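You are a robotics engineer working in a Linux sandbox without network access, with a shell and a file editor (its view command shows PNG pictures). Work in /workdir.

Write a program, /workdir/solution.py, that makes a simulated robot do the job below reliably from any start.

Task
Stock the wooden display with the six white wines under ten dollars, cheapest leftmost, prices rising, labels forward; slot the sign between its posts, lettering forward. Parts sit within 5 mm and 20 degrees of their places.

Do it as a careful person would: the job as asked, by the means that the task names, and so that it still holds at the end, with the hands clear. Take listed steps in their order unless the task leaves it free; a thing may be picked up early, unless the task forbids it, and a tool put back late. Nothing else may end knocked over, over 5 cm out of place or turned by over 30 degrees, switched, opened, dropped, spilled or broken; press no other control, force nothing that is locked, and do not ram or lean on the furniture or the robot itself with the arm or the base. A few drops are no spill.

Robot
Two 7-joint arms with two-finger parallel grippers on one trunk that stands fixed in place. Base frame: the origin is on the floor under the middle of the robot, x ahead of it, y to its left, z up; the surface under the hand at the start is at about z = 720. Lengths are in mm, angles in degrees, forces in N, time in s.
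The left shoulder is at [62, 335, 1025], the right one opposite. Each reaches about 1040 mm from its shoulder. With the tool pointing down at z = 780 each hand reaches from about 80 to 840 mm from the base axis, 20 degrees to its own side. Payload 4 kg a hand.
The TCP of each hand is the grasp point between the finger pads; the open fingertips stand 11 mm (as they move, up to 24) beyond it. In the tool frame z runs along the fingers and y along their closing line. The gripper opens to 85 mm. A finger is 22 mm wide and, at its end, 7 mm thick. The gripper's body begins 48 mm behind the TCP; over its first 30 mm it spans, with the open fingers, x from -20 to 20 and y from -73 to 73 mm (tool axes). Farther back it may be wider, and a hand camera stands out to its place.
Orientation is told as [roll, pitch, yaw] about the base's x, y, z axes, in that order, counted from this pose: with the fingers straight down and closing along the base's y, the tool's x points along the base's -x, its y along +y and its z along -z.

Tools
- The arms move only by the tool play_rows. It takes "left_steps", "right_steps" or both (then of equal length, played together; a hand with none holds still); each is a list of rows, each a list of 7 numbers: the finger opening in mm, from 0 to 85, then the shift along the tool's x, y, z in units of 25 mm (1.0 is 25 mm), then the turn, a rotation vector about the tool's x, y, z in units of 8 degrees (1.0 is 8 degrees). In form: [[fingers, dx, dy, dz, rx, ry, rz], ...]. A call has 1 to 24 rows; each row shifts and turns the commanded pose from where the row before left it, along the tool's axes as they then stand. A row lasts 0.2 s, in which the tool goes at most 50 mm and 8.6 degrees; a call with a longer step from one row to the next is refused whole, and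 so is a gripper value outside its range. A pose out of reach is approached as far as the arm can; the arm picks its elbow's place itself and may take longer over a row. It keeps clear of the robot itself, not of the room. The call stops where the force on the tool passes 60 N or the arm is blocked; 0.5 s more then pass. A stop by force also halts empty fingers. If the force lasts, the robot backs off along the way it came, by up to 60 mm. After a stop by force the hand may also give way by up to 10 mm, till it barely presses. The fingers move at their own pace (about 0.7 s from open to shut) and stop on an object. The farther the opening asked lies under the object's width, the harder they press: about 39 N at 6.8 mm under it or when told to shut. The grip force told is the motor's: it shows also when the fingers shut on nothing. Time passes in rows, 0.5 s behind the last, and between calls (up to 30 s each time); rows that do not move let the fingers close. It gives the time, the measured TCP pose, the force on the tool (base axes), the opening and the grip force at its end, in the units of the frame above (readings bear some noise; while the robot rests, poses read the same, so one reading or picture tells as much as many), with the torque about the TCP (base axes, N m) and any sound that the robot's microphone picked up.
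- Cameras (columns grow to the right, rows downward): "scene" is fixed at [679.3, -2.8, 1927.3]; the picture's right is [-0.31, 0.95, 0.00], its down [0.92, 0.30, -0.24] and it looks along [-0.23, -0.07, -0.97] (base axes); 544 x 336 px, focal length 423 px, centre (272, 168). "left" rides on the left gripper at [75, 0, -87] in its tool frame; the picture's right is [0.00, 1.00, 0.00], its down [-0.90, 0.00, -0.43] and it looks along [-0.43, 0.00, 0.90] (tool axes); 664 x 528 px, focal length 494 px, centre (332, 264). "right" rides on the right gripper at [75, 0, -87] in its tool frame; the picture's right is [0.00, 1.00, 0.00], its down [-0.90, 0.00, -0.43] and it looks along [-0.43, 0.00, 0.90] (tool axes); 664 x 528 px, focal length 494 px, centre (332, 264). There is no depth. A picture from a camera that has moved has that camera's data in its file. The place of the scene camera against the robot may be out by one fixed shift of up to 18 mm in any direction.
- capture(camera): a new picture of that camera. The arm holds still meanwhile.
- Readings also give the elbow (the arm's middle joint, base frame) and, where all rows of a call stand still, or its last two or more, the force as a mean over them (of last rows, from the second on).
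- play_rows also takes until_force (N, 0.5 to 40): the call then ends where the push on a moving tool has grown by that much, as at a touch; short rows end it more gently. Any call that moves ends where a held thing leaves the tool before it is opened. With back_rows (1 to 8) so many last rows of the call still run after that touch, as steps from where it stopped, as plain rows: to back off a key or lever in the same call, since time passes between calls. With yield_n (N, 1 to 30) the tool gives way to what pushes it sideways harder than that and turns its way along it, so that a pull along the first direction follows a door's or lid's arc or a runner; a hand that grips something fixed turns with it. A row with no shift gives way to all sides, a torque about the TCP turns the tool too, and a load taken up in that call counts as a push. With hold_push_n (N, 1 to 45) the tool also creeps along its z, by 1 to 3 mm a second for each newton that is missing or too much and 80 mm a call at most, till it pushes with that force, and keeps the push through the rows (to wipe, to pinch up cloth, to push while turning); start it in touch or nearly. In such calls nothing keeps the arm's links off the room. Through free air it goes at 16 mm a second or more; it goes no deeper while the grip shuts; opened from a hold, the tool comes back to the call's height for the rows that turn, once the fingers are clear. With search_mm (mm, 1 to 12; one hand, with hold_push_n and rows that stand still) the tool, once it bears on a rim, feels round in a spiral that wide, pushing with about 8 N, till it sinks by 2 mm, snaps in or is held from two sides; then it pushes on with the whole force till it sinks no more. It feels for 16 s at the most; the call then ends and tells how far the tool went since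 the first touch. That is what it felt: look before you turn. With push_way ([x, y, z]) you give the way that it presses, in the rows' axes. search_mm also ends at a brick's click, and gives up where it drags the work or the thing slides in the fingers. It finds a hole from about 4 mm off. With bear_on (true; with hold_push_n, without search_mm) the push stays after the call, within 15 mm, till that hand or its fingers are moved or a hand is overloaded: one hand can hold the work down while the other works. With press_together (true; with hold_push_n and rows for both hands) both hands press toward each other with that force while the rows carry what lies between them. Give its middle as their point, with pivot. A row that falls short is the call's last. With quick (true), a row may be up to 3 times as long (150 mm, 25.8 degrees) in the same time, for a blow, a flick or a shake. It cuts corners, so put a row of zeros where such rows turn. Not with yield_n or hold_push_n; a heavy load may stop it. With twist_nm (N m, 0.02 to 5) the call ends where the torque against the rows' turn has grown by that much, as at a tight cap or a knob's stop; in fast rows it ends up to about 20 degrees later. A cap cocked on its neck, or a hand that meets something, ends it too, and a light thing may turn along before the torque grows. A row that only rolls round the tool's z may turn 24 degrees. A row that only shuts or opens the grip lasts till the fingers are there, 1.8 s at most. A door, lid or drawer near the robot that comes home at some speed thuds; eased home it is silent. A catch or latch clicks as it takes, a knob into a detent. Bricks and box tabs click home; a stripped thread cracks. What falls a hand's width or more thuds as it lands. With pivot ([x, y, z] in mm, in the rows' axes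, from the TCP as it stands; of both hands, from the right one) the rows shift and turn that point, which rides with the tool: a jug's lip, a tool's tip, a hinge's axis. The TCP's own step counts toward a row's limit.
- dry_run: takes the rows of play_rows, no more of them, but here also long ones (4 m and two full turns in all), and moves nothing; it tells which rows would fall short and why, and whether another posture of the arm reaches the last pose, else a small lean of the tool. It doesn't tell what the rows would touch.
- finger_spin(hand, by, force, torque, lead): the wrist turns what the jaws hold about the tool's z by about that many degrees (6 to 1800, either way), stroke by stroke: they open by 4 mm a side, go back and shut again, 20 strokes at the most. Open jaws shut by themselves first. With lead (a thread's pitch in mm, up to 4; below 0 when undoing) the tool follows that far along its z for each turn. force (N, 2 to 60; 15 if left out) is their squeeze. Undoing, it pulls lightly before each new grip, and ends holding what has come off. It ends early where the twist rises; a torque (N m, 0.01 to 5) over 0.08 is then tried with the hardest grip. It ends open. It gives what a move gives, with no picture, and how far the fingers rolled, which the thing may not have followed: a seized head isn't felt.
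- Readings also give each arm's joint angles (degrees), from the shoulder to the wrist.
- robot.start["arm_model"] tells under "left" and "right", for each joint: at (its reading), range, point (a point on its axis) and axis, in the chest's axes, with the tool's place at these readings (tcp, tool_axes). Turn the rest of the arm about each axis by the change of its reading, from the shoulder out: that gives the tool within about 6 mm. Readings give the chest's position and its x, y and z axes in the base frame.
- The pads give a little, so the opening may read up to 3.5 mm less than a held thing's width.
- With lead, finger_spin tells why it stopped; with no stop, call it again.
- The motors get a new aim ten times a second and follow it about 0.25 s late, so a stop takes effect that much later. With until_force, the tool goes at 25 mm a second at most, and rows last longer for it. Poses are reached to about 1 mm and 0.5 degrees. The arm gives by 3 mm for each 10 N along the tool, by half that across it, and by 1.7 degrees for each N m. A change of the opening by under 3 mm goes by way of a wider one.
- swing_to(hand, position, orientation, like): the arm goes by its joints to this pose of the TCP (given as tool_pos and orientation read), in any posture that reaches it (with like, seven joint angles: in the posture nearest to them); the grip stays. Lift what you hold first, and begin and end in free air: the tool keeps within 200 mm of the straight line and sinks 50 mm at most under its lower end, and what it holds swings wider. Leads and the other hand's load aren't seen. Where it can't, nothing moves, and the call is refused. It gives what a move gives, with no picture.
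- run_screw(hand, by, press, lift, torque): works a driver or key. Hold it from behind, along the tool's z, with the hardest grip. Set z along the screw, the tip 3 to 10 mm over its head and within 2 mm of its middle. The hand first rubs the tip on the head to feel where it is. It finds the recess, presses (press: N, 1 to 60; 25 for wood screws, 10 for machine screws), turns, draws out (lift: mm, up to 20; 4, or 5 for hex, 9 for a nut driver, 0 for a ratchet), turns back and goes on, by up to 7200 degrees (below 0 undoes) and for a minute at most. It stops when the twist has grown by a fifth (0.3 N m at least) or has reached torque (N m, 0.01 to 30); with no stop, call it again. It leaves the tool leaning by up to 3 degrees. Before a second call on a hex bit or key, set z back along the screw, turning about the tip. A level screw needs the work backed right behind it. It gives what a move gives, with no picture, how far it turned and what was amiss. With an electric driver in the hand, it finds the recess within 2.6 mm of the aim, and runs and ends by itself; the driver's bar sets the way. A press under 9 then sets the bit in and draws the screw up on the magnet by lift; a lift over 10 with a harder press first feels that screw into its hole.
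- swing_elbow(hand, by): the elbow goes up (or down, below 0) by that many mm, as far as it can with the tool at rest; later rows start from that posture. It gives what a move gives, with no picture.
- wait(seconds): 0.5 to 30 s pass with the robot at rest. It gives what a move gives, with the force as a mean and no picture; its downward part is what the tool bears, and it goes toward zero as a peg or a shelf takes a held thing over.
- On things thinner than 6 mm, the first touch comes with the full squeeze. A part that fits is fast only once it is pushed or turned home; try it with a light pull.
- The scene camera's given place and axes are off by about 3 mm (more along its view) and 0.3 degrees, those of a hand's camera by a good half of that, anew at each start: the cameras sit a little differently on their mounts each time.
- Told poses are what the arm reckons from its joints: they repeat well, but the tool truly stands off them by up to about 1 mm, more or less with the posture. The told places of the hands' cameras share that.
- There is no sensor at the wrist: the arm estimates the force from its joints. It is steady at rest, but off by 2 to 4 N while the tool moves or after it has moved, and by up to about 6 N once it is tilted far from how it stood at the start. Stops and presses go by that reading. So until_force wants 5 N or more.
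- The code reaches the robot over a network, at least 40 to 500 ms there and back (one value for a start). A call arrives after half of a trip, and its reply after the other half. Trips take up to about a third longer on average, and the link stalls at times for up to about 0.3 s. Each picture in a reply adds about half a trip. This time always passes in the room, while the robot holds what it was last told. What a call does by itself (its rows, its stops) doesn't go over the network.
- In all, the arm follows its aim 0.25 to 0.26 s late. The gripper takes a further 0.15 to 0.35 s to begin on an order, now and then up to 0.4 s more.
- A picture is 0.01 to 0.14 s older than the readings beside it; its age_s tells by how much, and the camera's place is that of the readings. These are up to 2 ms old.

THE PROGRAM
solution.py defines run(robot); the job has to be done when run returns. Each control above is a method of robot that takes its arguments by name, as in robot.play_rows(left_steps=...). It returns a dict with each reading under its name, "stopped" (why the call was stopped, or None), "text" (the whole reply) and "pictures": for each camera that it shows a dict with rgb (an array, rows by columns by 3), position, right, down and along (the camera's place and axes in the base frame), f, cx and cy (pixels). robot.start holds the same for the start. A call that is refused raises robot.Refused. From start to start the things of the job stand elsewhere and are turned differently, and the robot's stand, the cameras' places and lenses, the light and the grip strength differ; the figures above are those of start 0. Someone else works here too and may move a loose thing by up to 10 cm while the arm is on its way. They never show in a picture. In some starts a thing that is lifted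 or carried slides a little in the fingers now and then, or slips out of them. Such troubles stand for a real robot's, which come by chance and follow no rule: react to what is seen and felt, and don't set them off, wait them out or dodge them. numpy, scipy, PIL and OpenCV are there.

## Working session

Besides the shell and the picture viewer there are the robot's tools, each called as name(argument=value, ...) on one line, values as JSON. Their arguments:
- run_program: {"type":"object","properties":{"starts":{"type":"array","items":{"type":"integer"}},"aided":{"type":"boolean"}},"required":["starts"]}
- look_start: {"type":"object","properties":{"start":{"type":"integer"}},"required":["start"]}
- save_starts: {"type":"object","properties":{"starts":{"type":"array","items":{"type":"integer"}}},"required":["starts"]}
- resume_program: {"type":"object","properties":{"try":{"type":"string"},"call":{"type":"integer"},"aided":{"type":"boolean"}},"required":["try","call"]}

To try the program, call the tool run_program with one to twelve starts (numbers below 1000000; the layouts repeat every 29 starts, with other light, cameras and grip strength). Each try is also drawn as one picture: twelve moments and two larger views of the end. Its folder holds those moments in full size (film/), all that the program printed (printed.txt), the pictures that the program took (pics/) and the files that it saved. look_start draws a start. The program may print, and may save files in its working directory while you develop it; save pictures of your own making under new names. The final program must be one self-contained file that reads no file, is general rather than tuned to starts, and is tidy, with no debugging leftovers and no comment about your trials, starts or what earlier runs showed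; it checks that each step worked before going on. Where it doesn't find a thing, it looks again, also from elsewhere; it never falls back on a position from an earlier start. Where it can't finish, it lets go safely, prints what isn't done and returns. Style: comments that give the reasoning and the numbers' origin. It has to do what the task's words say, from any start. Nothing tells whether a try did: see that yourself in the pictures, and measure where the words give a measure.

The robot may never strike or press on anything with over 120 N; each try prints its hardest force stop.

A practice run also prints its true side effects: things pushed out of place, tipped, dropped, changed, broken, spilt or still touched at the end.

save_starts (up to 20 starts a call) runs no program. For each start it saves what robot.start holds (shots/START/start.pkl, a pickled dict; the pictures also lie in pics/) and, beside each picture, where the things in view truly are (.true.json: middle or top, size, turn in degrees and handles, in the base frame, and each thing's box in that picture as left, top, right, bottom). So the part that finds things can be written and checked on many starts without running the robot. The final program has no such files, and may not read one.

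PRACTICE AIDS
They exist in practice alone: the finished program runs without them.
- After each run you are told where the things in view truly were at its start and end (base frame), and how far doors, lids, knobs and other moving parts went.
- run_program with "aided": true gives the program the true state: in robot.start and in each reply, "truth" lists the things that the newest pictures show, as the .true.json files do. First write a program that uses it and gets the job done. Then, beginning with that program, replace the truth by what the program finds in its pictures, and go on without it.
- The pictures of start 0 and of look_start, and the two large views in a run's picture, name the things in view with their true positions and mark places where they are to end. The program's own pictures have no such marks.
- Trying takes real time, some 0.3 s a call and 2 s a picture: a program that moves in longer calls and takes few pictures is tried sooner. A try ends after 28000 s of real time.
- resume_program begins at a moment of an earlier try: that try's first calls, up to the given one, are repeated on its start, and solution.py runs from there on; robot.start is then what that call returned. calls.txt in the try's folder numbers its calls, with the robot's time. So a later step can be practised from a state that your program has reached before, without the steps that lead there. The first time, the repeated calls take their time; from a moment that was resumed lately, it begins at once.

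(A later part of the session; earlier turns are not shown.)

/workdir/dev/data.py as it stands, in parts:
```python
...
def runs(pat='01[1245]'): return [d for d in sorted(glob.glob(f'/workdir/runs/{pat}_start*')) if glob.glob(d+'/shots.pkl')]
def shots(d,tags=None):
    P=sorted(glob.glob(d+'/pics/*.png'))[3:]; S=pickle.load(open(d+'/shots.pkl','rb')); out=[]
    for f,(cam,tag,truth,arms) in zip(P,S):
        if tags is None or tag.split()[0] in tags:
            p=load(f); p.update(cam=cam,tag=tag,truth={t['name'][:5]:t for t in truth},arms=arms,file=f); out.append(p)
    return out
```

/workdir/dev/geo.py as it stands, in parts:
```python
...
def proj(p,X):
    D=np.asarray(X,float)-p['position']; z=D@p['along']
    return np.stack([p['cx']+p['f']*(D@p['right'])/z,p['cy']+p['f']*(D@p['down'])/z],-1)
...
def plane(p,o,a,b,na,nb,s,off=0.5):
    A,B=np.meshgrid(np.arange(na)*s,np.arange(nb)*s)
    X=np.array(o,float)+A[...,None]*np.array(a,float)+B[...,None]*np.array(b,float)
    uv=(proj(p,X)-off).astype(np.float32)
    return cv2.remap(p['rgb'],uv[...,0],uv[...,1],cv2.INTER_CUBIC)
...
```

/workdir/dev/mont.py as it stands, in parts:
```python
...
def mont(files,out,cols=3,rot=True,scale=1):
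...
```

```bash
cd /workdir; cat src/20_arm.py
```

```text
# ---------------------------------------------------------------------------------------------
# Moving an arm
# ---------------------------------------------------------------------------------------------

ROWS_PER_CALL = 24
FREE_PACE, CARRY_PACE, FINE_PACE = (45.0, 8.0), (20.0, 6.0), (5.0, 1.5)     # mm, degrees a row
TOUCH = 7.0                             # N; the force reading wanders by up to 4 N in motion
MAST = (-60, 0, 55, 3000)               # x, y, radius and top of the pole on the robot's trunk
ELBOW_UP = [0, -10, 0, 90, 0, 70, 0]    # joint angles with all four roll joints mid-range
ELBOW_RADIUS = 60.0


class Arm:
    """One arm: turns poses into rows, keeps its elbow up and finds free ways."""

    def __init__(self, robot, side, world):
        self.robot, self.side, self.world = robot, side, world
        self.outward = 1 if side == "left" else -1
        self.shoulder = (np.array(robot.start["chest position"])
                         + robot.start["arm_model"][side]["point"][1])
        self.other = None
        self.opening = OPEN
        self.reply = robot.start

    def reading(self, name):
        return np.array(self.reply["%s_%s" % (self.side, name)], float)

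    @property
    def pose(self):
        """As measured. Every call starts from it, so that errors don't add up."""
        turn = Rotation.from_euler("xyz", self.reading("orientation"), degrees=True)
        return pose_from_axes(self.reading("tool_pos"), turn.as_matrix() @ FINGERS_DOWN)

    def home(self):
        """Well over the bottles and posts, clear of the wall and of the other arm's work."""
        middle = 0.0 if self.world.display is None else self.world.display.origin[1]
        return make_pose([450.0, 0.8 * middle + self.outward * 400.0, 1250.0], 0.0, 25.0)

    def obstacles(self, without=None, other_at=None):
        """All that stands in this arm's way: the things, the robot's fixed parts, the other arm.

        The robot keeps its own distance from itself, so its parts count 25 mm thicker.
        """
        other_at = self.other.pose if other_at is None else other_at
        centres, radii, _ = arm_balls(self.other.shoulder, other_at, OPEN)
        fixed = [MAST, (*self.shoulder[:2], 72, 1200), (*self.other.shoulder[:2], 90, 1500)]
        return self.world.obstacles(without, fixed, (centres, radii + 25))

    def margins(self, poses, obstacles, opening, load=0.0):
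        """Clearance (mm) and ease (degrees) at each pose."""
        centres, radii, ease = arm_balls(self.shoulder, poses, opening, load)
        room = np.full(ease.shape, -9.0)
        room[ease > -9] = obstacles.room(centres[ease > -9], radii)
        return room, ease

    def play(self, poses, **options):
        """One call of rows from the measured pose through these poses."""
        poses = np.vstack([self.pose, poses])
        axes = tool_axes(poses)
        shifts = np.einsum("nij,ni->nj", axes[:-1], np.diff(poses[:, :3], axis=0)) / 25
        turns = Rotation.from_matrix(np.swapaxes(axes[:-1], 1, 2) @ axes[1:]).as_rotvec(degrees=True)
        rows = np.column_stack([np.full(len(shifts), self.opening), shifts, turns / 8])
        self.reply = self.robot.play_rows(**{self.side + "_steps": rows.tolist()}, **options)
        if not self.reply["stopped"] and norm(self.pose[:3] - poses[-1, :3]) > 8:
            return "the hand fell short of its aim"
        return self.reply["stopped"]

    def follow(self, waypoints, pace, **options):
        """Goes along the waypoints. Returns why it stopped early, or None.

        The arm lets its elbow wander sideways, by up to half of the wrist's travel. So a call goes
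        no farther than leaves the elbow off the wall, and a strayed elbow is raised again.
        """
        waypoints = np.array(waypoints, float)
        while len(waypoints):
            waypoints[:, 3] += 360 * round((self.pose[3] - waypoints[0, 3]) / 360)
            poses = densify(np.vstack([self.pose, waypoints]), *pace)
            travel = np.cumsum(norm(np.diff(posture(self.shoulder, poses)[1], axis=0)))
            elbow_room = self.world.wall - ELBOW_RADIUS - self.reading("elbow")[1]
            count = np.clip(np.searchsorted(travel, min(1.3 * elbow_room, 250)), 1, ROWS_PER_CALL)
            stopped = self.play(poses[1:count + 1], **options)
            if stopped:
                return stopped
            waypoints = poses[count + 1:]
            strayed = norm(self.reading("elbow") - posture(self.shoulder, self.pose)[0])
            if strayed > 70 and pace is not FINE_PACE:
                self.reply = self.robot.swing_elbow(hand=self.side, by=150)
        return None

    def set_fingers(self, opening):
        self.opening = opening
        self.play([self.pose, self.pose])

    def swing_home(self):
        """From high up, by the joints, into the posture that posture() describes."""
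        pose = self.home()
        orientation = Rotation.from_matrix(tool_axes(pose) @ FINGERS_DOWN).as_euler("xyz", True)
        self.reply = self.robot.swing_to(hand=self.side, position=pose[:3].tolist(),
                                         orientation=orientation.tolist(), like=ELBOW_UP)

    def way_to(self, goal, opening):
        """Waypoints to the goal, or None: straight, else by one or two points in the air."""
        obstacles, start = self.obstacles(), self.pose
        ends = np.array([start, goal])
        end_room, end_ease = self.margins(ends, obstacles, opening)

        def is_free(way):
            poses = densify(way, 12.0, 4.0)
            if posture(self.shoulder, poses)[2].min() < min(end_ease.min(), 0) - 1:
                return False
            # Near an end the hand may be as close to things as it is there; farther on, 25 mm off.
            from_ends = norm(poses[:, None, :3] - ends[:, :3])
            needed = np.minimum((np.maximum(end_room, -5) - 3 + 0.1 * from_ends).min(1), 25)
            return (self.margins(poses, obstacles, opening)[0] >= needed).all()

        ways, chance = [], np.random.default_rng(0)
        for turn in (wrap(goal[3] - start[3]) + np.array([0, 360, -360])):
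            if abs(turn) > 330:
                continue
            end = np.r_[goal[:3], start[3] + turn, goal[4:]]
            ways.append([start, end])
            for count in range(150):
                rise = [0, 0, chance.uniform(0, 250), 0, 0, 0]
                scatter = np.array([1, 1, 0.5, 0.3, 0.2, 0]) * count * chance.normal(size=(2, 6))
                ways.append([start, start + rise + scatter[0] / 2, end + rise + scatter[1] / 2, end])
                ways.append([start, (start + end) / 2 + rise + scatter[0], end])
        ways.sort(key=lambda way: norm(np.diff(way, axis=0) * [1, 1, 1, 3, 3, 3]).sum())
        return next((way for way in ways if is_free(way)), None)

    def travel(self, goal, opening):
        way = self.way_to(goal, max(opening, self.opening))
        if way is None:
            return False
        self.opening = opening
        stopped = self.follow(way, FREE_PACE)
        if stopped:
            print("The %s arm was stopped at %s: %s" % (self.side, self.pose.round(), stopped))
        return not stopped

    @property
    def wound(self):
        """While the upper arm stands upright, joints 1 and 3 wind up against each other."""
        return abs(self.reading("joint angles")[2]) > 60

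    def park(self):
        if norm(self.pose[:3] - self.home()[:3]) > 10 and not self.travel(self.home(), self.opening):
            raise Trouble("the %s arm finds no free way back" % self.side)
        if self.wound:
            self.swing_home()

    def go(self, goal, opening=OPEN):
        """Takes the empty hand to the goal. False if no free way is found or the arm is stopped."""
        if self.wound:
            self.park()
        return self.travel(goal, opening)
```

```bash
cd /workdir; cat src/30_plan.py; cat src/35_views.py
```

```text
# ---------------------------------------------------------------------------------------------
# Planning a bottle's move
# ---------------------------------------------------------------------------------------------

GRIP_HEIGHT = BOTTLE_HEIGHT - 33.0      # the pads lie just under the lip, the palm 15 mm over it
APPROACH = 75.0                         # along the fingers; their tips then clear the cap by 18 mm
GRIP_TILTS = (0.0, 15.0, 30.0, 45.0, 60.0)
HEADING_STEP = 5.0
HEADINGS = np.arange(-180.0, 180.0, HEADING_STEP)
CARRY_Z = RIM_Z + 16.0                  # clears the display even if the bottle has slid a little
LEAST_ROOM = 5.0


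@dataclass
class Move:
    """One grip of a bottle: the tool's poses from lifting it to holding it over its goal."""
    arm: Arm
    grip: np.ndarray
    carry: np.ndarray
    goal: np.ndarray
    facing: float
    cost: float


class Ways:
    """Cheapest ways from one cell to all the others, over a grid of tolls."""

    def __init__(self, toll, start):
        self.shape = toll.shape
        index = np.pad(np.arange(toll.size).reshape(toll.shape), 2, constant_values=-1)
        tolls, links = np.append(toll, np.inf), []
        for step in ((0, 1), (1, 0), (1, 1), (1, -1), (1, 2), (2, 1), (1, -2), (2, -1)):
            here, there = index.ravel(), np.roll(index, step, (0, 1)).ravel()
            price = (tolls[here] + tolls[there]) / 2 * np.hypot(*step)
            links.append(np.array([price, here, there])[:, np.isfinite(price)])
        price, here, there = np.hstack(links)
        graph = sparse.csr_matrix((price, (here.astype(int), there.astype(int))), (toll.size,) * 2)
        costs, self.before = dijkstra(graph, False, np.ravel_multi_index(start, self.shape), True)
        self.costs = costs.reshape(self.shape)

    def cells_to(self, goal):
        cells = [np.ravel_multi_index(goal, self.shape)]
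        while self.before[cells[-1]] >= 0:
            cells.append(self.before[cells[-1]])
        return np.unravel_index(cells[::-1], self.shape)


def rounded(way, passes):
    """The way with its corners rounded and its ends kept."""
    way = np.array(way, float)
    for _ in range(passes):
        way[1:-1] = (way[:-2] + way[1:-1] + way[2:]) / 3
    return way


class FloorMap:
    """Cheapest ways for a bottle that is carried low, among the other things, from one place."""

    CELL = 7.5                          # divides the pockets' pitch: a lane's middle is on the grid

    def __init__(self, world, obstacles, start):
        self.display, self.start = world.display, start
        self.backs, self.lefts = self.CELL * np.arange(-48, 56), self.CELL * np.arange(-84, 85)
        self.points = self.display.at(self.backs[:, None], self.lefts[None, :], CARRY_Z)
        room = obstacles.room_beside(self.points, BODY_RADIUS)
        # Narrow places cost more, which centres the way in them. Over the display a bottle that
        # slipped would land on an edge, so that costs more too.
        toll = 1 + (25 / np.maximum(room, 1)) ** 2 + 1.5 * (world.off_display(self.points) < 35)
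        toll[room < 2] = np.inf
        toll[self.cell(start)] = min(toll[self.cell(start)], 1e3)
        self.ways = Ways(toll * self.CELL, self.cell(start))

    def cell(self, point):
        back, left = self.display.local(point)
        return np.argmin(abs(self.backs - back)), np.argmin(abs(self.lefts - left))

    def cost(self, point):
        return self.ways.costs[self.cell(point)]

    def way(self, goal):
        """Feet about 10 mm apart from the start to the goal."""
        feet = np.vstack([self.start, self.points[self.ways.cells_to(self.cell(goal))][1:-1], goal])
        feet[:, 2] = CARRY_Z
        return rounded(densify(make_pose(feet, 0, 0), 10.0, 1.0)[:, :3], 3)


class Mover:
    """Plans moves of one bottle among the others as they now stand."""

    def __init__(self, world, arms, bottle):
        self.world, self.arms, self.bottle = world, arms, bottle
        self.things = world.obstacles(without=bottle)
        self.obstacles = {arm: arm.obstacles(bottle, arm.other.home()) for arm in arms}
        self.maps, self.ratings = {}, {}

    def floor_map(self, foot):
        if tuple(foot) not in self.maps:
            self.maps[tuple(foot)] = FloorMap(self.world, self.things, foot)
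        return self.maps[tuple(foot)]

    @staticmethod
    def penalty(room, ease):
        """Infinite where it can't be done; nothing from 25 mm of room and 12 degrees of ease on."""
        penalty = 12 * np.maximum(25 - room, 0) + 8 * np.maximum(12 - ease, 0)
        return np.where((room >= LEAST_ROOM) & (ease >= 0), penalty, np.inf)

    def rating(self, arm, foot, tilt):
        """For each heading, the penalty of coming to, gripping and lifting a bottle at that foot."""
        key = (arm, tuple(foot), tilt)
        if key not in self.ratings:
            grips = make_pose(foot + GRIP_HEIGHT * UP, HEADINGS, tilt)
            poses = np.array([grips, backed_off(grips, APPROACH / 2), backed_off(grips, APPROACH),
                              shifted(grips, (CARRY_Z - foot[2]) * UP)])
            room, ease = arm.margins(poses, self.obstacles[arm], NECK_OPENING, BOTTLE_WEIGHT)
            self.ratings[key] = self.penalty(room.min(0), ease.min(0))
        return self.ratings[key]

    def grips(self, start, goal, turn):
        """(penalty, arm, tilt, heading) of the grips that work at both ends, the best first."""
        found = []
        for arm, tilt in itertools.product(self.arms, GRIP_TILTS):
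            at_goal = np.roll(self.rating(arm, goal, tilt), -round(turn / HEADING_STEP))
            both = self.rating(arm, start, tilt) + at_goal
            both += 0.3 * (abs(HEADINGS) + abs(wrap(HEADINGS + turn))) + 0.5 * tilt
            found += [(both[k], arm, tilt, HEADINGS[k])
                      for k in np.argsort(both)[:12:3] if np.isfinite(both[k])]
        return sorted(found, key=lambda grip: grip[0])

    def plan(self, start, facing, goal, new_facing):
        """The best Move that does it in one grip, or None.

        The floor map gives the bottle's way. Where along it the hand turns is a second search,
        over the steps of that way and the turn made so far, up to a full turn either way.
        """
        least_turn = wrap(new_facing - facing)
        grips = self.grips(start, goal, least_turn)
        if not grips or not np.isfinite(self.floor_map(start).cost(goal)):
            return None
        feet = self.floor_map(start).way(goal)
        count = len(HEADINGS)
        turns = np.arange(-count, count + 1)
        tags = tag_middles(feet[:, None] + 125 * UP, facing + turns * HEADING_STEP)
        tag_penalty = self.penalty(self.things.room_beside(tags, 11).min(-1) + 3, 90)
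        hand_penalty, best = {}, None
        for grip_penalty, arm, tilt, heading in grips:
            if best is not None and grip_penalty >= best.cost:
                break
            if (arm, tilt) not in hand_penalty:
                poses = make_pose(feet[:, None] + GRIP_HEIGHT * UP, HEADINGS, tilt)
                hand_penalty[arm, tilt] = self.penalty(
                    *arm.margins(poses, self.obstacles[arm], NECK_WIDTH, BOTTLE_WEIGHT))
            columns = (np.searchsorted(HEADINGS, heading) + turns) % count
            penalty = np.maximum(hand_penalty[arm, tilt][:, columns], tag_penalty)
            ways = Ways(1 + penalty / 20, (0, count))
            ends = np.flatnonzero(turns % count == round(least_turn / HEADING_STEP) % count)
            end = ends[np.argmin(ways.costs[-1, ends])]
            if not np.isfinite(ways.costs[-1, end]):
                continue
            steps, columns = ways.cells_to((len(feet) - 1, end))
            cost = grip_penalty + penalty[steps, columns].max() + 0.2 * HEADING_STEP * abs(turns[end])
            if best is None or cost < best.cost:
                headings = heading + turns[columns] * HEADING_STEP
                headings += np.linspace(0, wrap(heading + least_turn - headings[-1]), len(steps))
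                carry = rounded(make_pose(feet[steps] + GRIP_HEIGHT * UP, headings, tilt), 2)
                grip = make_pose(start + GRIP_HEIGHT * UP, heading, tilt)
                best = Move(arm, grip, carry, goal, wrap(new_facing), float(cost))
        if best is not None:
            best.cost += self.floor_map(start).cost(goal)
        return best

    def plan_from_here(self, goal, new_facing):
        return self.plan(self.bottle.foot, self.bottle.facing, goal, new_facing)

    def rest_spots(self):
        """Free places on the table where the bottle could be stood, with its own place first."""
        spots = self.floor_map(self.bottle.foot).points[3::6, 2::6].reshape(-1, 3).copy()
        spots[:, 2] = TABLE_Z
        free = ((self.things.room_beside(spots, TAG_REACH) > 15)
                & (self.world.off_display(spots) > BODY_RADIUS + 18)
                & (self.world.table.find_simplex(spots[:, :2]) >= 0))
        return ([] if self.bottle.in_pocket else [self.bottle.foot]) + list(spots[free])

    def plan_by_rest_spot(self, goal, new_facing):
        """The first of two grips: to a spot and a turn from which one more grip does the rest."""
        here, there = self.floor_map(self.bottle.foot), self.floor_map(goal)
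        options = []
        for spot in self.rest_spots():
            turned = []
            for facing in new_facing + np.arange(-180, 180, 30):
                first = self.grips(self.bottle.foot, spot, wrap(facing - self.bottle.facing))
                second = self.grips(spot, goal, wrap(new_facing - facing)) if first else []
                if second:
                    cost = first[0][0] + second[0][0] + here.cost(spot) + there.cost(spot)
                    turned.append((cost, spot, facing))
            options += sorted(turned, key=lambda option: option[0])[:3]
        for _, spot, facing in sorted(options, key=lambda option: option[0]):
            move = self.plan_from_here(spot, facing)
            if move is not None and self.plan(spot, facing, goal, new_facing) is not None:
                return move
        return None


# ---------------------------------------------------------------------------------------------
# Where to look from
# ---------------------------------------------------------------------------------------------

# Views of the whole table for either arm: the camera's x, its distance outward from the display's
# middle, its height, its heading (outward) and its slant. Each cap is in two or more of them, and
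# the headings differ so that the cameras' mounting errors can be told from the things' places.
SURVEY = [(470, 130, 1390, -20, 5), (360, 130, 1390, -45, 0), (520, 150, 1370, -75, 8),
          (630, 130, 1340, -15, 25), (640, 380, 1340, 0, 25), (530, 420, 1370, 35, 5),
          (380, 400, 1380, 0, -5)]
TAG_MIDDLE = (43.5, 158.0)              # the price: out from the bottle's axis, and over its foot
TAG_LEAN = 8.5                          # degrees that a tag leans back against the shoulder


def tag_frame(foot, facing):
    """Middle of the price on a tag, with the tag's right, its up and its normal."""
    lean = np.radians(TAG_LEAN)
    out, right = level(facing), level(facing + 90)
    normal = out * np.cos(lean) + UP * np.sin(lean)
    return foot + TAG_MIDDLE[0] * out + TAG_MIDDLE[1] * UP, right, np.cross(normal, right), normal


def in_sight(obstacles, eyes, points):
    """Whether nothing stands between each eye and its point."""
    eyes, points = np.broadcast_arrays(eyes, points)
    steps = np.arange(8.0, 330.0, 12.0)[:, None]
    steps = np.minimum(steps, norm(eyes - points)[..., None, None])
    along = points[..., None, :] + steps * unit(eyes - points)[..., None, :]
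    return obstacles.room(along, 0.0) > 0


def tag_views(world, arms, bottle, foot, facing):
    """(sharpness, arm, pose) of free poses that see the tag of a bottle so stood, the best first.

    Poses are drawn at random, each with the tag at some spot of the picture's upper part, which
    the fingers leave free. The sharpness is the size of a pixel on the tag, in pixels a mm.
    """
    middle, right, up, normal = tag_frame(foot, facing)
    low, high = [-180, -10, 0.0, -0.5, 170], [180, 80, 0.9, 0.5, 450]
    heading, tilt, rise, aside, distance = np.random.default_rng(0).uniform(low, high, (30000, 5)).T
    poses = make_pose(middle, heading, tilt)
    squint = np.radians(CAMERA_SQUINT) * (1 - rise * 0.9)
    sight = unit(np.stack([-np.tan(squint), aside, np.ones_like(aside)], -1))
    sight = np.einsum("nij,nj->ni", tool_axes(poses), sight)
    eyes = middle - distance[:, None] * sight
    poses[:, :3] = eyes - tool_axes(poses) @ CAMERA_IN_TOOL
    sharpness = 490 * -(sight @ normal) / np.maximum(distance, 220)
    things = world.obstacles(without=bottle)
    found = []
    for arm in arms:
        good = np.flatnonzero((sharpness > 0.7) & (posture(arm.shoulder, poses)[2] > 3))
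        for end in (-17, 17):
            good = good[in_sight(things, eyes[good], middle + end * right - 8 * up)]
        obstacles = arm.obstacles(bottle, arm.other.home())
        obstacles.cylinders = np.vstack([obstacles.cylinders, Bottle(foot).cylinders()])
        room, ease = arm.margins(poses[good], obstacles, OPEN)
        worth = (np.minimum(sharpness[good], 1.5) + np.minimum(room, 60) / 150
                 + np.minimum(ease, 20) / 100 - norm(poses[good, :4] - arm.home()[:4]) / 2000)
        found += [(worth[k], arm, poses[good[k]]) for k in np.flatnonzero(room > 25)]
    return sorted(found, key=lambda view: -view[0])
```

```bash
cd /workdir; cat dev/aided_job.py; cat dev/data.py; cat dev/geo.py; cat dev/mont.py
```

```text
ORDER=['pinot','riesl','cheni','chard','sauvi','viogn']
def run(robot):
    import pickle
    shots=[]; LOG=open('log.txt','w')
    try: job(robot,shots,lambda *a:print(*a,file=LOG,flush=True))
    finally: pickle.dump(shots,open('shots.pkl','wb'))
def job(robot,shots,log):
    w=World(); names={}; T={}
    A=[Arm(robot,s,w) for s in SIDES]; A[0].other,A[1].other=A[1],A[0]
    def axis(t): return np.array([*t['centre'][:2],0.])-6*level(t['yaw']-90.)
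    def see(r,held=None):
        for t in r['truth']:
            n=t['name'][:5]; T[n]=t
            if n=='chalk' and w.sign is not None and norm(w.sign.origin[:2]-t['centre'][:2])>3: print('!! SIGN',t['centre'],t['yaw']); w.sign.origin[:2]=t['centre'][:2]
            if n in names and names[n] is not held:
                b=names[n]; f=axis(t)+[0,0,738. if t['foot_top_z'][0]>730 else 720.]
                if norm(f-b.foot)>5 or abs(wrap(b.facing-t['yaw']+90))>6 or t['tilt']>1:
                    for p in (print,log): p('!! CHANGED',n,b.foot.round(),round(b.facing),'->',f.round(),round(wrap(t['yaw']-90)),t['tilt'],t['foot_top_z'],'shot',len(shots))
                if norm(f-b.foot)>1.5: b.foot=f
                b.facing=wrap(t['yaw']-90.)
    def shot(cam,tag,held=None):
        r=robot.capture(camera=cam); shots.append((cam,tag,r['truth'],{a.side:(a.pose,a.opening) for a in A})); see(r,held)
    see(robot.start)
    for a in A: a.follow([shifted(a.pose,(1230-a.pose[2])*UP)],FREE_PACE)
    s=np.array(T['chalk']['centre'][:2])
    for a in A: a.swing_home()
    w.sign=Frame(np.array([*s,726.]),0.); w.display=Frame(np.array([s[0]+210,s[1],0.]),0.)
    shot('scene','start')
    for a in A:
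        for k,(x,l,z,h,sl) in enumerate(SURVEY):
            if a.go(camera_pose([x,(s[1] if k else 40)+l*a.outward,z],h*a.outward,sl)): shot(a.side,'survey')
        a.park(); shot(a.side,'home')
    for n,t in T.items():
        if n!='chalk': names[n]=Bottle(axis(t)+720*UP,wrap(t['yaw']-90.)); w.bottles.append(names[n])
    w.note_table()
    views=[]
    for n,b in names.items():
        V=tag_views(w,A,b,b.foot,b.facing)
        if V: views.append((V[0][1].side,V[0][2][3],n,V))
    for _,_,n,V in sorted(views,key=lambda v:v[:2]):
        for _,a,p in V[:40:8]:
            a.other.park()
            if a.go(p): shot(a.side,'tag '+n); break
        else: print('no way to tag',n)
    todo={names[n]:k for k,n in enumerate(ORDER)}; rims=[]
    for it in range(14):
        if not todo: break
        M={b:Mover(w,A,b) for b in todo}
        P=[(M[b].plan_from_here(w.pocket(k),180.),b) for b,k in todo.items()]
        P=[p for p in P if p[0]]
        if P: m,b=min(P,key=lambda p:p[0].cost-600*(w.display.local(p[1].foot)[0]>60))
        else:
            for b,k in todo.items():
                m=M[b].plan_by_rest_spot(w.pocket(k),180.)
                if m: break
        a=m.arm; n=ORDER[todo[b]]
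        def rep(tag,look=True):
            p=a.pose; txt=''
            if look:
                shot(a.side,tag+' '+n,b); t=T[n]
                mid=p[:3]+tool_axes(p)@(foot+148*upt); dev=axis(t)+t['centre'][2]*UP-mid; dy=wrap(t['yaw']-90-b.facing-p[3]+g[3])
                txt=f"dev {dev.round(1)} dyaw {dy:.0f} tilt {t['tilt']} z {t['foot_top_z']}"
                if norm(dev)>3 or abs(dy)>4 or t['tilt']>1: print('!! SLID',n,tag,txt,a.reading('finger_gap'),'shot',len(shots))
            el=norm(a.reading('elbow')-posture(a.shoulder,a.pose)[0])
            log('  ',tag,'t',a.reply['time_s'],'gap',a.reading('finger_gap'),'Fz',a.reading('ft_force')[2],f'el {el:.0f}',a.reading('joint angles')[[0,2]].round(),txt,(a.reply['stopped'] or '')[:200] if tag!='down' else '')
        log(n,a.side,m.grip.round(),'->',m.carry[-1].round())
        a.other.park()
        f0=b.foot
        if not a.go(backed_off(m.grip,APPROACH),NECK_OPENING): print('NOWAY'); a.park(); continue
        shot(a.side,'pre '+n); shot('scene','pre '+n)
        if norm(b.foot-f0)>2: a.park(); shot('scene','lost'); continue
        st=a.follow([m.grip],CARRY_PACE)
        a.set_fingers(0); g=a.pose; foot=tool_axes(g).T@(b.foot-g[:3]); upt=tool_axes(g).T@UP; foot[1]=upt[1]=0
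        rep('grip')
        if a.reading('finger_gap')>20:
            st=a.follow(m.carry[:1],(10,3)); rep('lift',bool(st))
            if not st: st=a.follow(m.carry,CARRY_PACE); rep('carried')
        if st or a.reading('finger_gap')<20:
            print('!! LOST',n,st,a.reading('finger_gap')); log(a.reply['text']); log(robot.wait(seconds=1)['text']); shot(a.side,'lost'); a.set_fingers(85); a.follow([backed_off(a.pose,APPROACH)],CARRY_PACE); shot(a.side,'lost'); a.park(); shot('scene','lost')
            if T[n]['tilt']>2: return
            continue
        def err():
            p=a.pose; e=p[:3]+tool_axes(p)@foot-m.goal; return e*[1,1,0]
        top=m.carry[-1]; tries=0
        for off in [(0,0)]+[tuple(3.5*level(k)[:2]) for k in (180.,60.,300.,120.,240.,0.)]:
            o=np.array([*off,0.]); P=top.copy(); P[:3]=m.goal+o-tool_axes(P)@foot; dz=(CARRY_Z-8-m.goal[2])*UP; a.follow([shifted(P,dz)],(10,3)); e0=err()-o
            e1=e0
            a.follow([shifted(P,dz-3*UP),shifted(P,-8*UP)],FINE_PACE,until_force=TOUCH)
            z=a.pose[2]-GRIP_HEIGHT
            log('   try',o[:2].round(1),e0[:2].round(1),(err()-o)[:2].round(1),z.round(1))
            if z<m.goal[2]+16: break
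            tries+=1; a.follow([shifted(a.pose,5*UP)],FINE_PACE)
        rims.append(tries); rep('down',False)
        a.set_fingers(NECK_OPENING); a.follow([backed_off(a.pose,APPROACH)],CARRY_PACE)
        b.foot=m.goal; b.facing=m.facing; shot(a.side,'post '+n)
        if b.in_pocket: todo.pop(b)
    for a in A: a.park()
    for a in A:
        for k in (0,2):
            x,l,z,h,sl=SURVEY[k]
            if a.go(camera_pose([x,s[1]+l*a.outward,z],h*a.outward,sl)): shot(a.side,'end')
        a.park()
    print('left',len(todo),rims)
import pickle,glob,sys,json,numpy as np,cv2
sys.path.insert(0,'/workdir/dev')
from geo import load
def runs(pat='01[1245]'): return [d for d in sorted(glob.glob(f'/workdir/runs/{pat}_start*')) if glob.glob(d+'/shots.pkl')]
def shots(d,tags=None):
    P=sorted(glob.glob(d+'/pics/*.png'))[3:]; S=pickle.load(open(d+'/shots.pkl','rb')); out=[]
    for f,(cam,tag,truth,arms) in zip(P,S):
        if tags is None or tag.split()[0] in tags:
            p=load(f); p.update(cam=cam,tag=tag,truth={t['name'][:5]:t for t in truth},arms=arms,file=f); out.append(p)
    return out
import cv2,numpy as np,json,glob,pickle
def load(png):
    d=json.load(open(png[:-4]+'.json')); d={k:(np.array(v) if isinstance(v,list) else v) for k,v in d.items()}
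    d['rgb']=cv2.imread(png)[...,::-1].copy(); return d
def proj(p,X):
    D=np.asarray(X,float)-p['position']; z=D@p['along']
    return np.stack([p['cx']+p['f']*(D@p['right'])/z,p['cy']+p['f']*(D@p['down'])/z],-1)
def ray(p,u,v):
    return p['along']+(u-p['cx'])/p['f']*p['right']+(v-p['cy'])/p['f']*p['down']
def plane(p,o,a,b,na,nb,s,off=0.5):
    A,B=np.meshgrid(np.arange(na)*s,np.arange(nb)*s)
    X=np.array(o,float)+A[...,None]*np.array(a,float)+B[...,None]*np.array(b,float)
    uv=(proj(p,X)-off).astype(np.float32)
    return cv2.remap(p['rgb'],uv[...,0],uv[...,1],cv2.INTER_CUBIC)
def grid(im,a0,b0,da,db,s,every=10):
    im=np.ascontiguousarray(im)
    for i in range(0,im.shape[1]):
        v=a0+da*i*s
        if abs(v/every-round(v/every))<s/every/2-1e-9: cv2.line(im,(i,0),(i,8),(0,255,255)); cv2.putText(im,f'{v:.0f}',(i-10,20),0,.35,(0,255,255))
    for i in range(0,im.shape[0]):
        v=b0+db*i*s
        if abs(v/every-round(v/every))<s/every/2-1e-9: cv2.line(im,(0,i),(8,i),(0,255,255)); cv2.putText(im,f'{v:.0f}',(10,i+3),0,.35,(0,255,255))
    return im
def save(f,im): cv2.imwrite(f,np.ascontiguousarray(im[...,::-1]))
import cv2,numpy as np,sys
def mont(files,out,cols=3,rot=True,scale=1):
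    ims=[cv2.imread(f) if isinstance(f,str) else f for f in files]
    if rot: ims=[cv2.rotate(i,cv2.ROTATE_180) if i.shape[0]==528 else i for i in ims]
    H=max(i.shape[0] for i in ims); W=max(i.shape[1] for i in ims)
    ims=[cv2.copyMakeBorder(i,0,H-i.shape[0],0,W-i.shape[1],cv2.BORDER_CONSTANT) for i in ims]
    while len(ims)%cols: ims.append(np.zeros_like(ims[0]))
    m=np.vstack([np.hstack(ims[r:r+cols]) for r in range(0,len(ims),cols)])
    if scale!=1: m=cv2.resize(m,None,fx=scale,fy=scale,interpolation=cv2.INTER_AREA if scale<1 else cv2.INTER_CUBIC)
    cv2.imwrite(out,m)
if __name__=='__main__': mont(sys.argv[3:],sys.argv[1],int(sys.argv[2]))
```

```bash
cd /workdir; python3 -c "
import sys; sys.path.insert(0,'dev')
from data import *
from mont import mont
print(runs())
S=shots('runs/015_start7')
print([(s['cam'][0],s['tag']) for s in S])
print({k:v for k,v in S[1].items() if k!='rgb'})
mont([s['file'] for s in S if s['tag']=='survey'][:6],'tmp/a.png',3,rot=False)
"
```

```text
['/workdir/runs/011_start10', '/workdir/runs/011_start11', '/workdir/runs/011_start16', '/workdir/runs/011_start5', '/workdir/runs/011_start6', '/workdir/runs/011_start7', '/workdir/runs/012_start16', '/workdir/runs/014_start5', '/workdir/runs/015_start11', '/workdir/runs/015_start14', '/workdir/runs/015_start17', '/workdir/runs/015_start35', '/workdir/runs/015_start39', '/workdir/runs/015_start42', '/workdir/runs/015_start48', '/workdir/runs/015_start7']
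[('s', 'start'), ('l', 'survey'), ('l', 'survey'), ('l', 'survey'), ('l', 'survey'), ('l', 'survey'), ('l', 'survey'), ('l', 'survey'), ('l', 'home'), ('r', 'survey'), ('r', 'survey'), ('r', 'survey'), ('r', 'survey'), ('r', 'survey'), ('r', 'survey'), ('r', 'survey'), ('r', 'home'), ('l', 'tag merlo'), ('l', 'tag semil'), ('l', 'tag musca'), ('l', 'tag pinot'), ('l', 'tag sauvi'), ('r', 'tag viogn'), ('r', 'tag cheni'), ('r', 'tag riesl'), ('r', 'tag chard'), ('r', 'pre viogn'), ('s', 'pre viogn'), ('r', 'grip viogn'), ('r', 'carried viogn'), ('r', 'post viogn'), ('l', 'pre sauvi'), ('s', 'pre sauvi'), ('l', 'grip sauvi'), ('l', 'carried sauvi'), ('l', 'post sauvi'), ('r', 'pre chard'), ('s', 'pre chard'), ('r', 'grip chard'), ('r', 'carried chard'), ('r', 'post chard'), ('l', 'pre pinot'), ('s', 'pre pinot'), ('l', 'grip pinot'), ('l', 'carried pinot'), ('l', 'post pinot'), ('r', 'pre cheni'), ('s', 'pre cheni'), ('r', 'grip cheni'), ('r', 'carried cheni'), ('r', 'post cheni'), ('r', 'pre riesl'), ('s', 'pre riesl'), ('r', 'grip riesl'), ('r', 'carried riesl'), ('r', 'post riesl'), ('l', 'end'), ('l', 'end'), ('r', 'end'), ('r', 'end')]
{'position': array([ 469.5,  169.4, 1391.1]), 'right': array([-0.3471, -0.9379, -0.0039]), 'down': array([-0.9338,  0.3459, -0.0906]), 'along': array([ 0.0863, -0.0277, -0.9959]), 'f': 493.5, 'cx': 332.0, 'cy': 264.0, 'age_s': 0.039, 'cam': 'left', 'tag': 'survey', 'truth': {'pinot': {'name': 'pinot gris bottle', 'centre': [311.0, 469.0, 868.0], 'size': [75.0, 87.0, 296.0], 'yaw': -27.0, 'tilt': 0, 'foot_top_z': [720.0, 1016.0]}, 'riesl': {'name': 'riesling bottle', 'centre': [443.0, -556.0, 868.0], 'size': [75.0, 87.0, 296.0], 'yaw': 26.0, 'tilt': 0, 'foot_top_z': [720.0, 1016.0]}, 'cheni': {'name': 'chenin blanc bottle', 'centre': [442.0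, -428.0, 868.0], 'size': [75.0, 87.0, 296.0], 'yaw': 139.0, 'tilt': 0, 'foot_top_z': [720.0, 1016.0]}, 'chard': {'name': 'chardonnay bottle', 'centre': [423.0, 44.0, 868.0], 'size': [75.0, 87.0, 296.0], 'yaw': 89.0, 'tilt': 0, 'foot_top_z': [720.0, 1016.0]}, 'sauvi': {'name': 'sauvignon blanc bottle', 'centre': [750.0, 282.0, 868.0], 'size': [75.0, 87.0, 296.0], 'yaw': 11.0, 'tilt': 0, 'foot_top_z': [720.0, 1016.0]}, 'viogn': {'name': 'viognier bottle', 'centre': [651.0, -437.0, 868.0], 'size': [75.0, 87.0, 296.0], 'yaw': 100.0, 'tilt': 0, 'foot_top_z': [720.0, 1016.0]}, 'chalk': {'name': 'chalkboard sign', 'centre': [315.0, -35.0, 773.0], 'size': [340.0, 6.0, 95.0], 'yaw': -90.0, 'tilt': 0, 'foot_top_z': [726.0, 821.0]}}, 'arms': {'left': (array([ 4.50600000e+02,  1.76900000e+02,  1.27740000e+03, -2.01981914e+01,
        3.06001529e+01,  1.72148315e-01]), 85.0), 'right': (array([ 4.4970e+02, -4.0010e+02,  1.2498e+03,  1.0000e-01,  2.4900e+01,
       -0.0000e+00]), 85.0)}, 'file': 'runs/015_start7/pics/012_left.png'}
```

View /workdir/tmp/a.png

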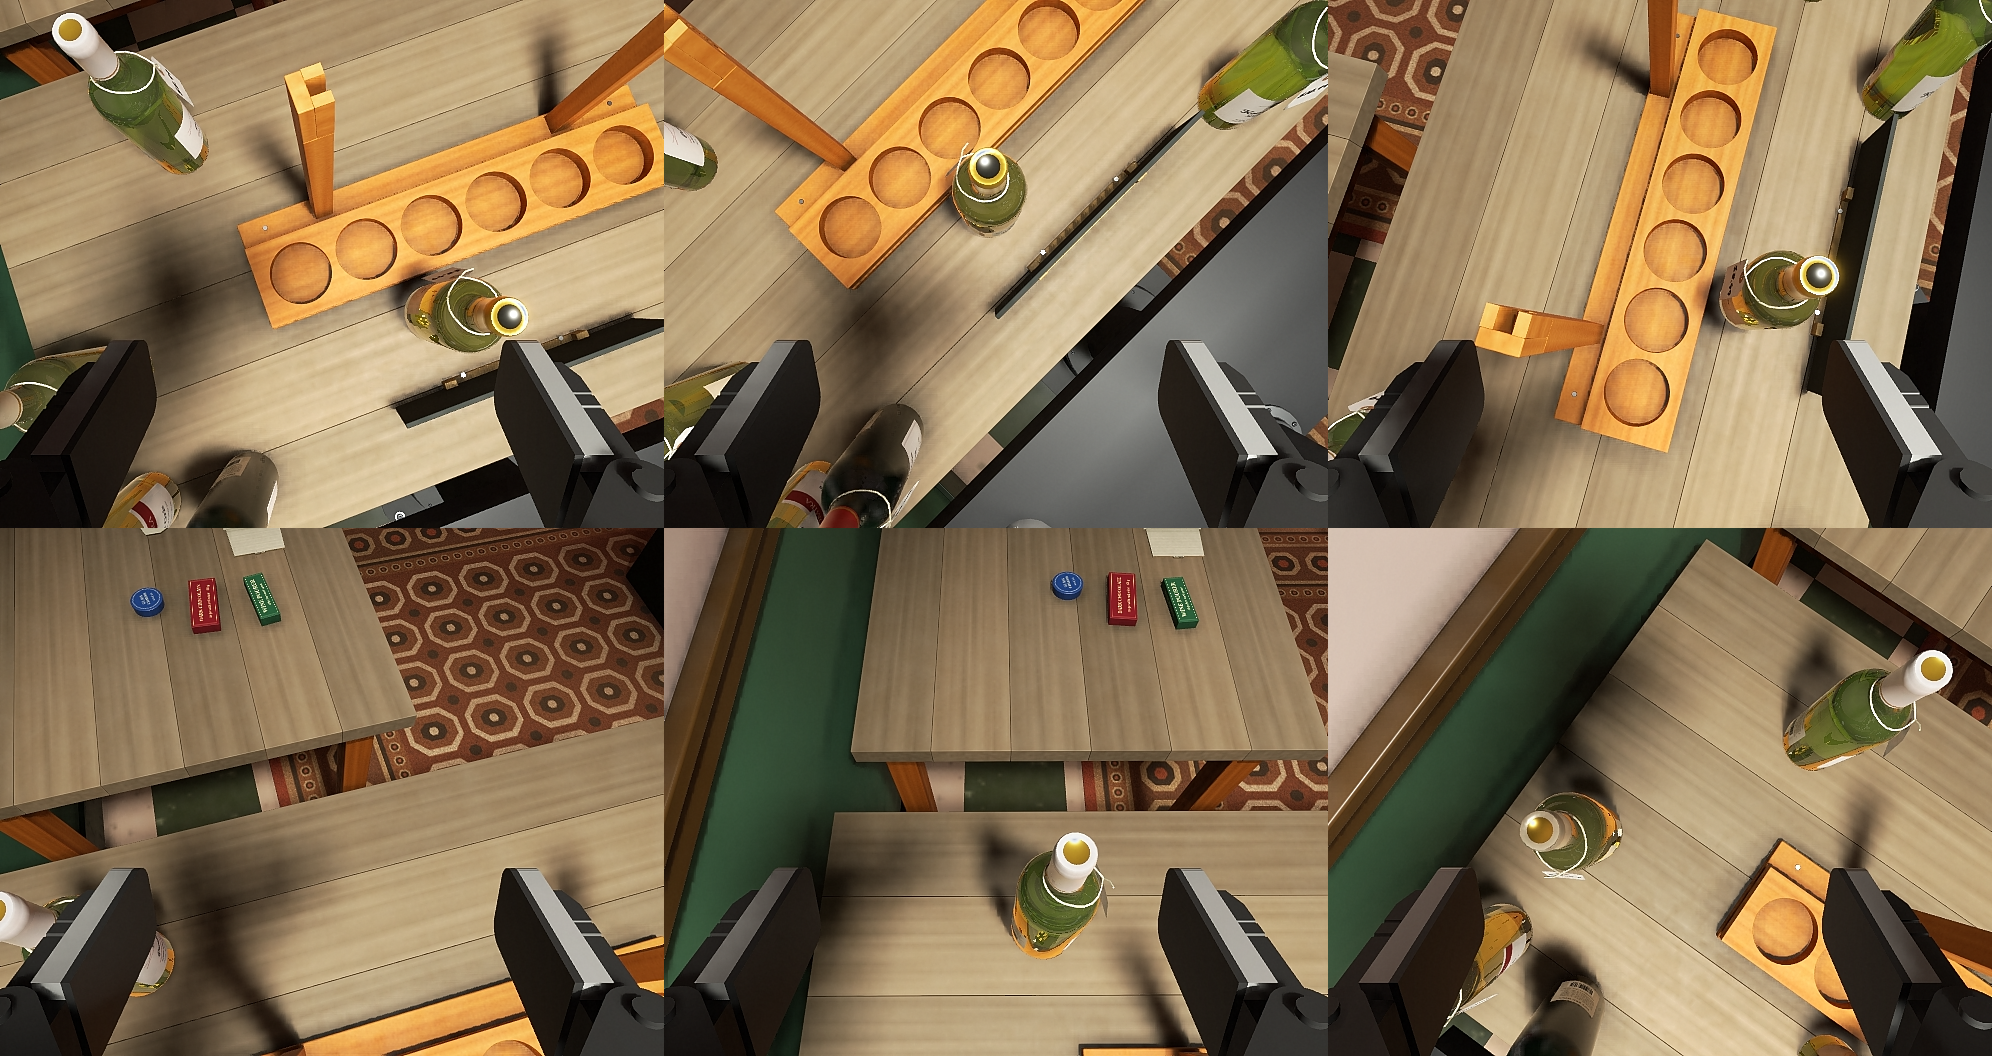

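```bash
cd /workdir; cat > tmp/caps.py <<'E'
import sys; sys.path.insert(0,'dev')
from data import *
from geo import *
from mont import mont
import random
ims={}
for d in runs():
    for s in shots(d,['survey','home']):
        for n,t in s['truth'].items():
            if n=='chalk': continue
            a=np.radians(t['yaw']-90); c=np.array([t['centre'][0]-6*np.cos(a),t['centre'][1]-6*np.sin(a),1016])
            uv=proj(s,c)
            if 20<uv[0]<644 and 20<uv[1]<330:
                ims.setdefault(n,[]).append(plane(s,c+[25,25,0],[0,-1,0],[-1,0,0],100,100,.5)[...,::-1].copy())
random.seed(1)
L=[]
for n in sorted(ims): print(n,len(ims[n])); L+=random.sample(ims[n],18) if len(ims[n])>=18 else (ims[n]*18)[:18]
mont(L,'tmp/a.png',18,rot=False)
E
python3 tmp/caps.py
```

```text
chard 71
cheni 25
merlo 13
pinot 25
riesl 29
sauvi 36
semil 25
viogn 24
```

View /workdir/tmp/a.png

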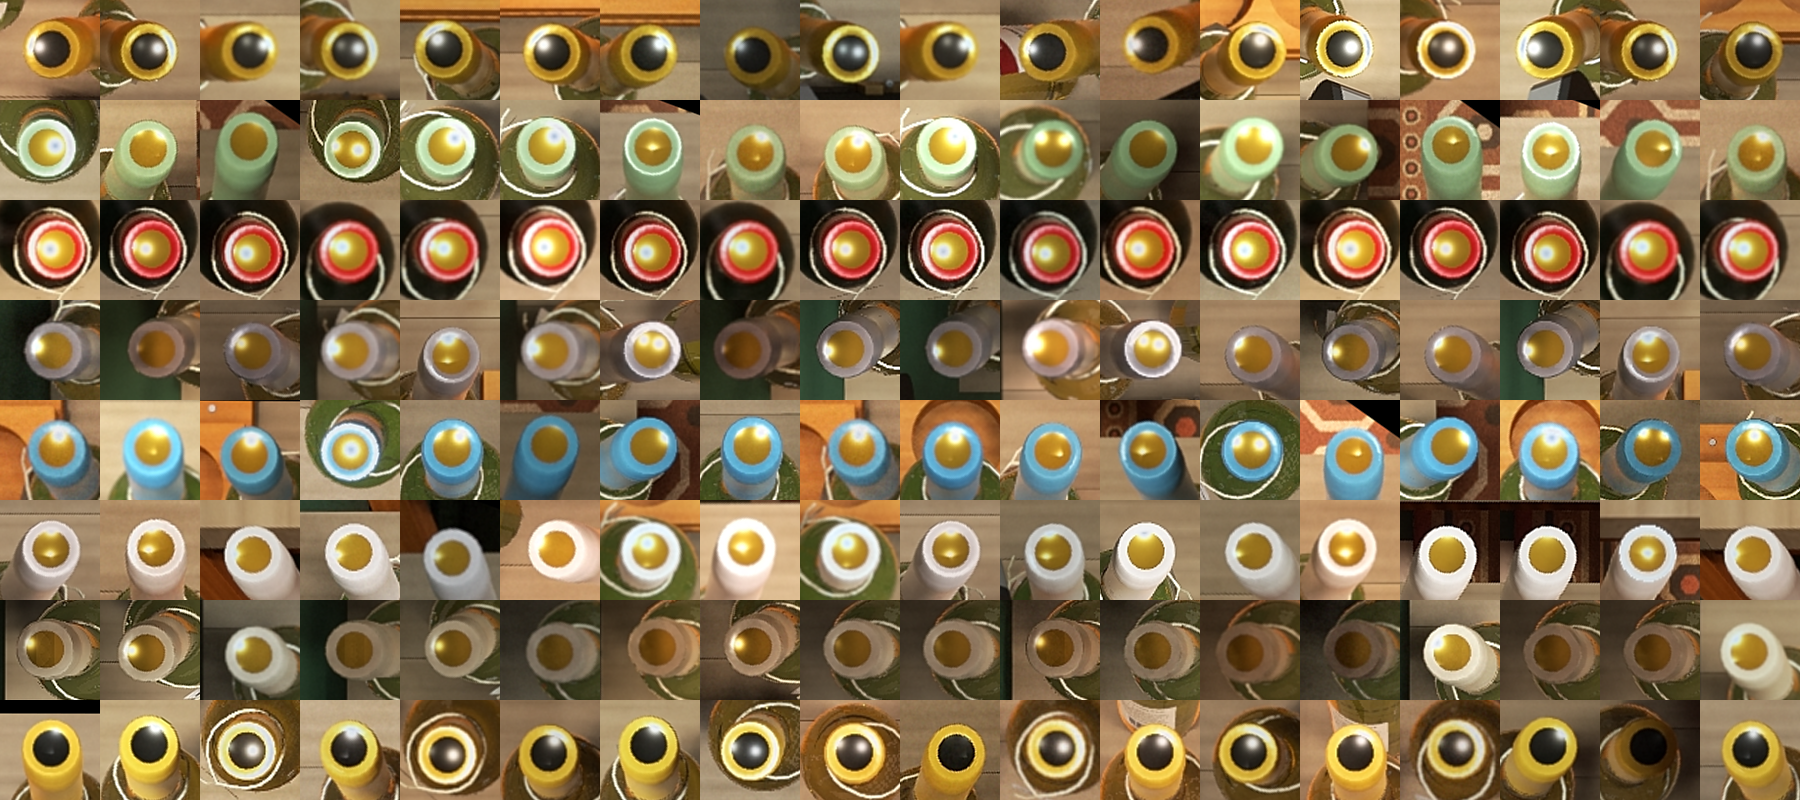

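```bash
cd /workdir; python3 -c "
import sys; sys.path.insert(0,'dev')
from data import *
from mont import mont
S=shots('runs/015_start39',['pre','grip','carried','post'])
S=[s for s in S if s['cam']!='scene']
mont([s['file'] for s in S][:16],'tmp/a.png',4,rot=False,scale=.7)
S=shots('runs/015_start39',['tag'])
mont([s['file'] for s in S][:9],'tmp/b.png',3,rot=False,scale=.9)
"
```

```text
(no output)
```

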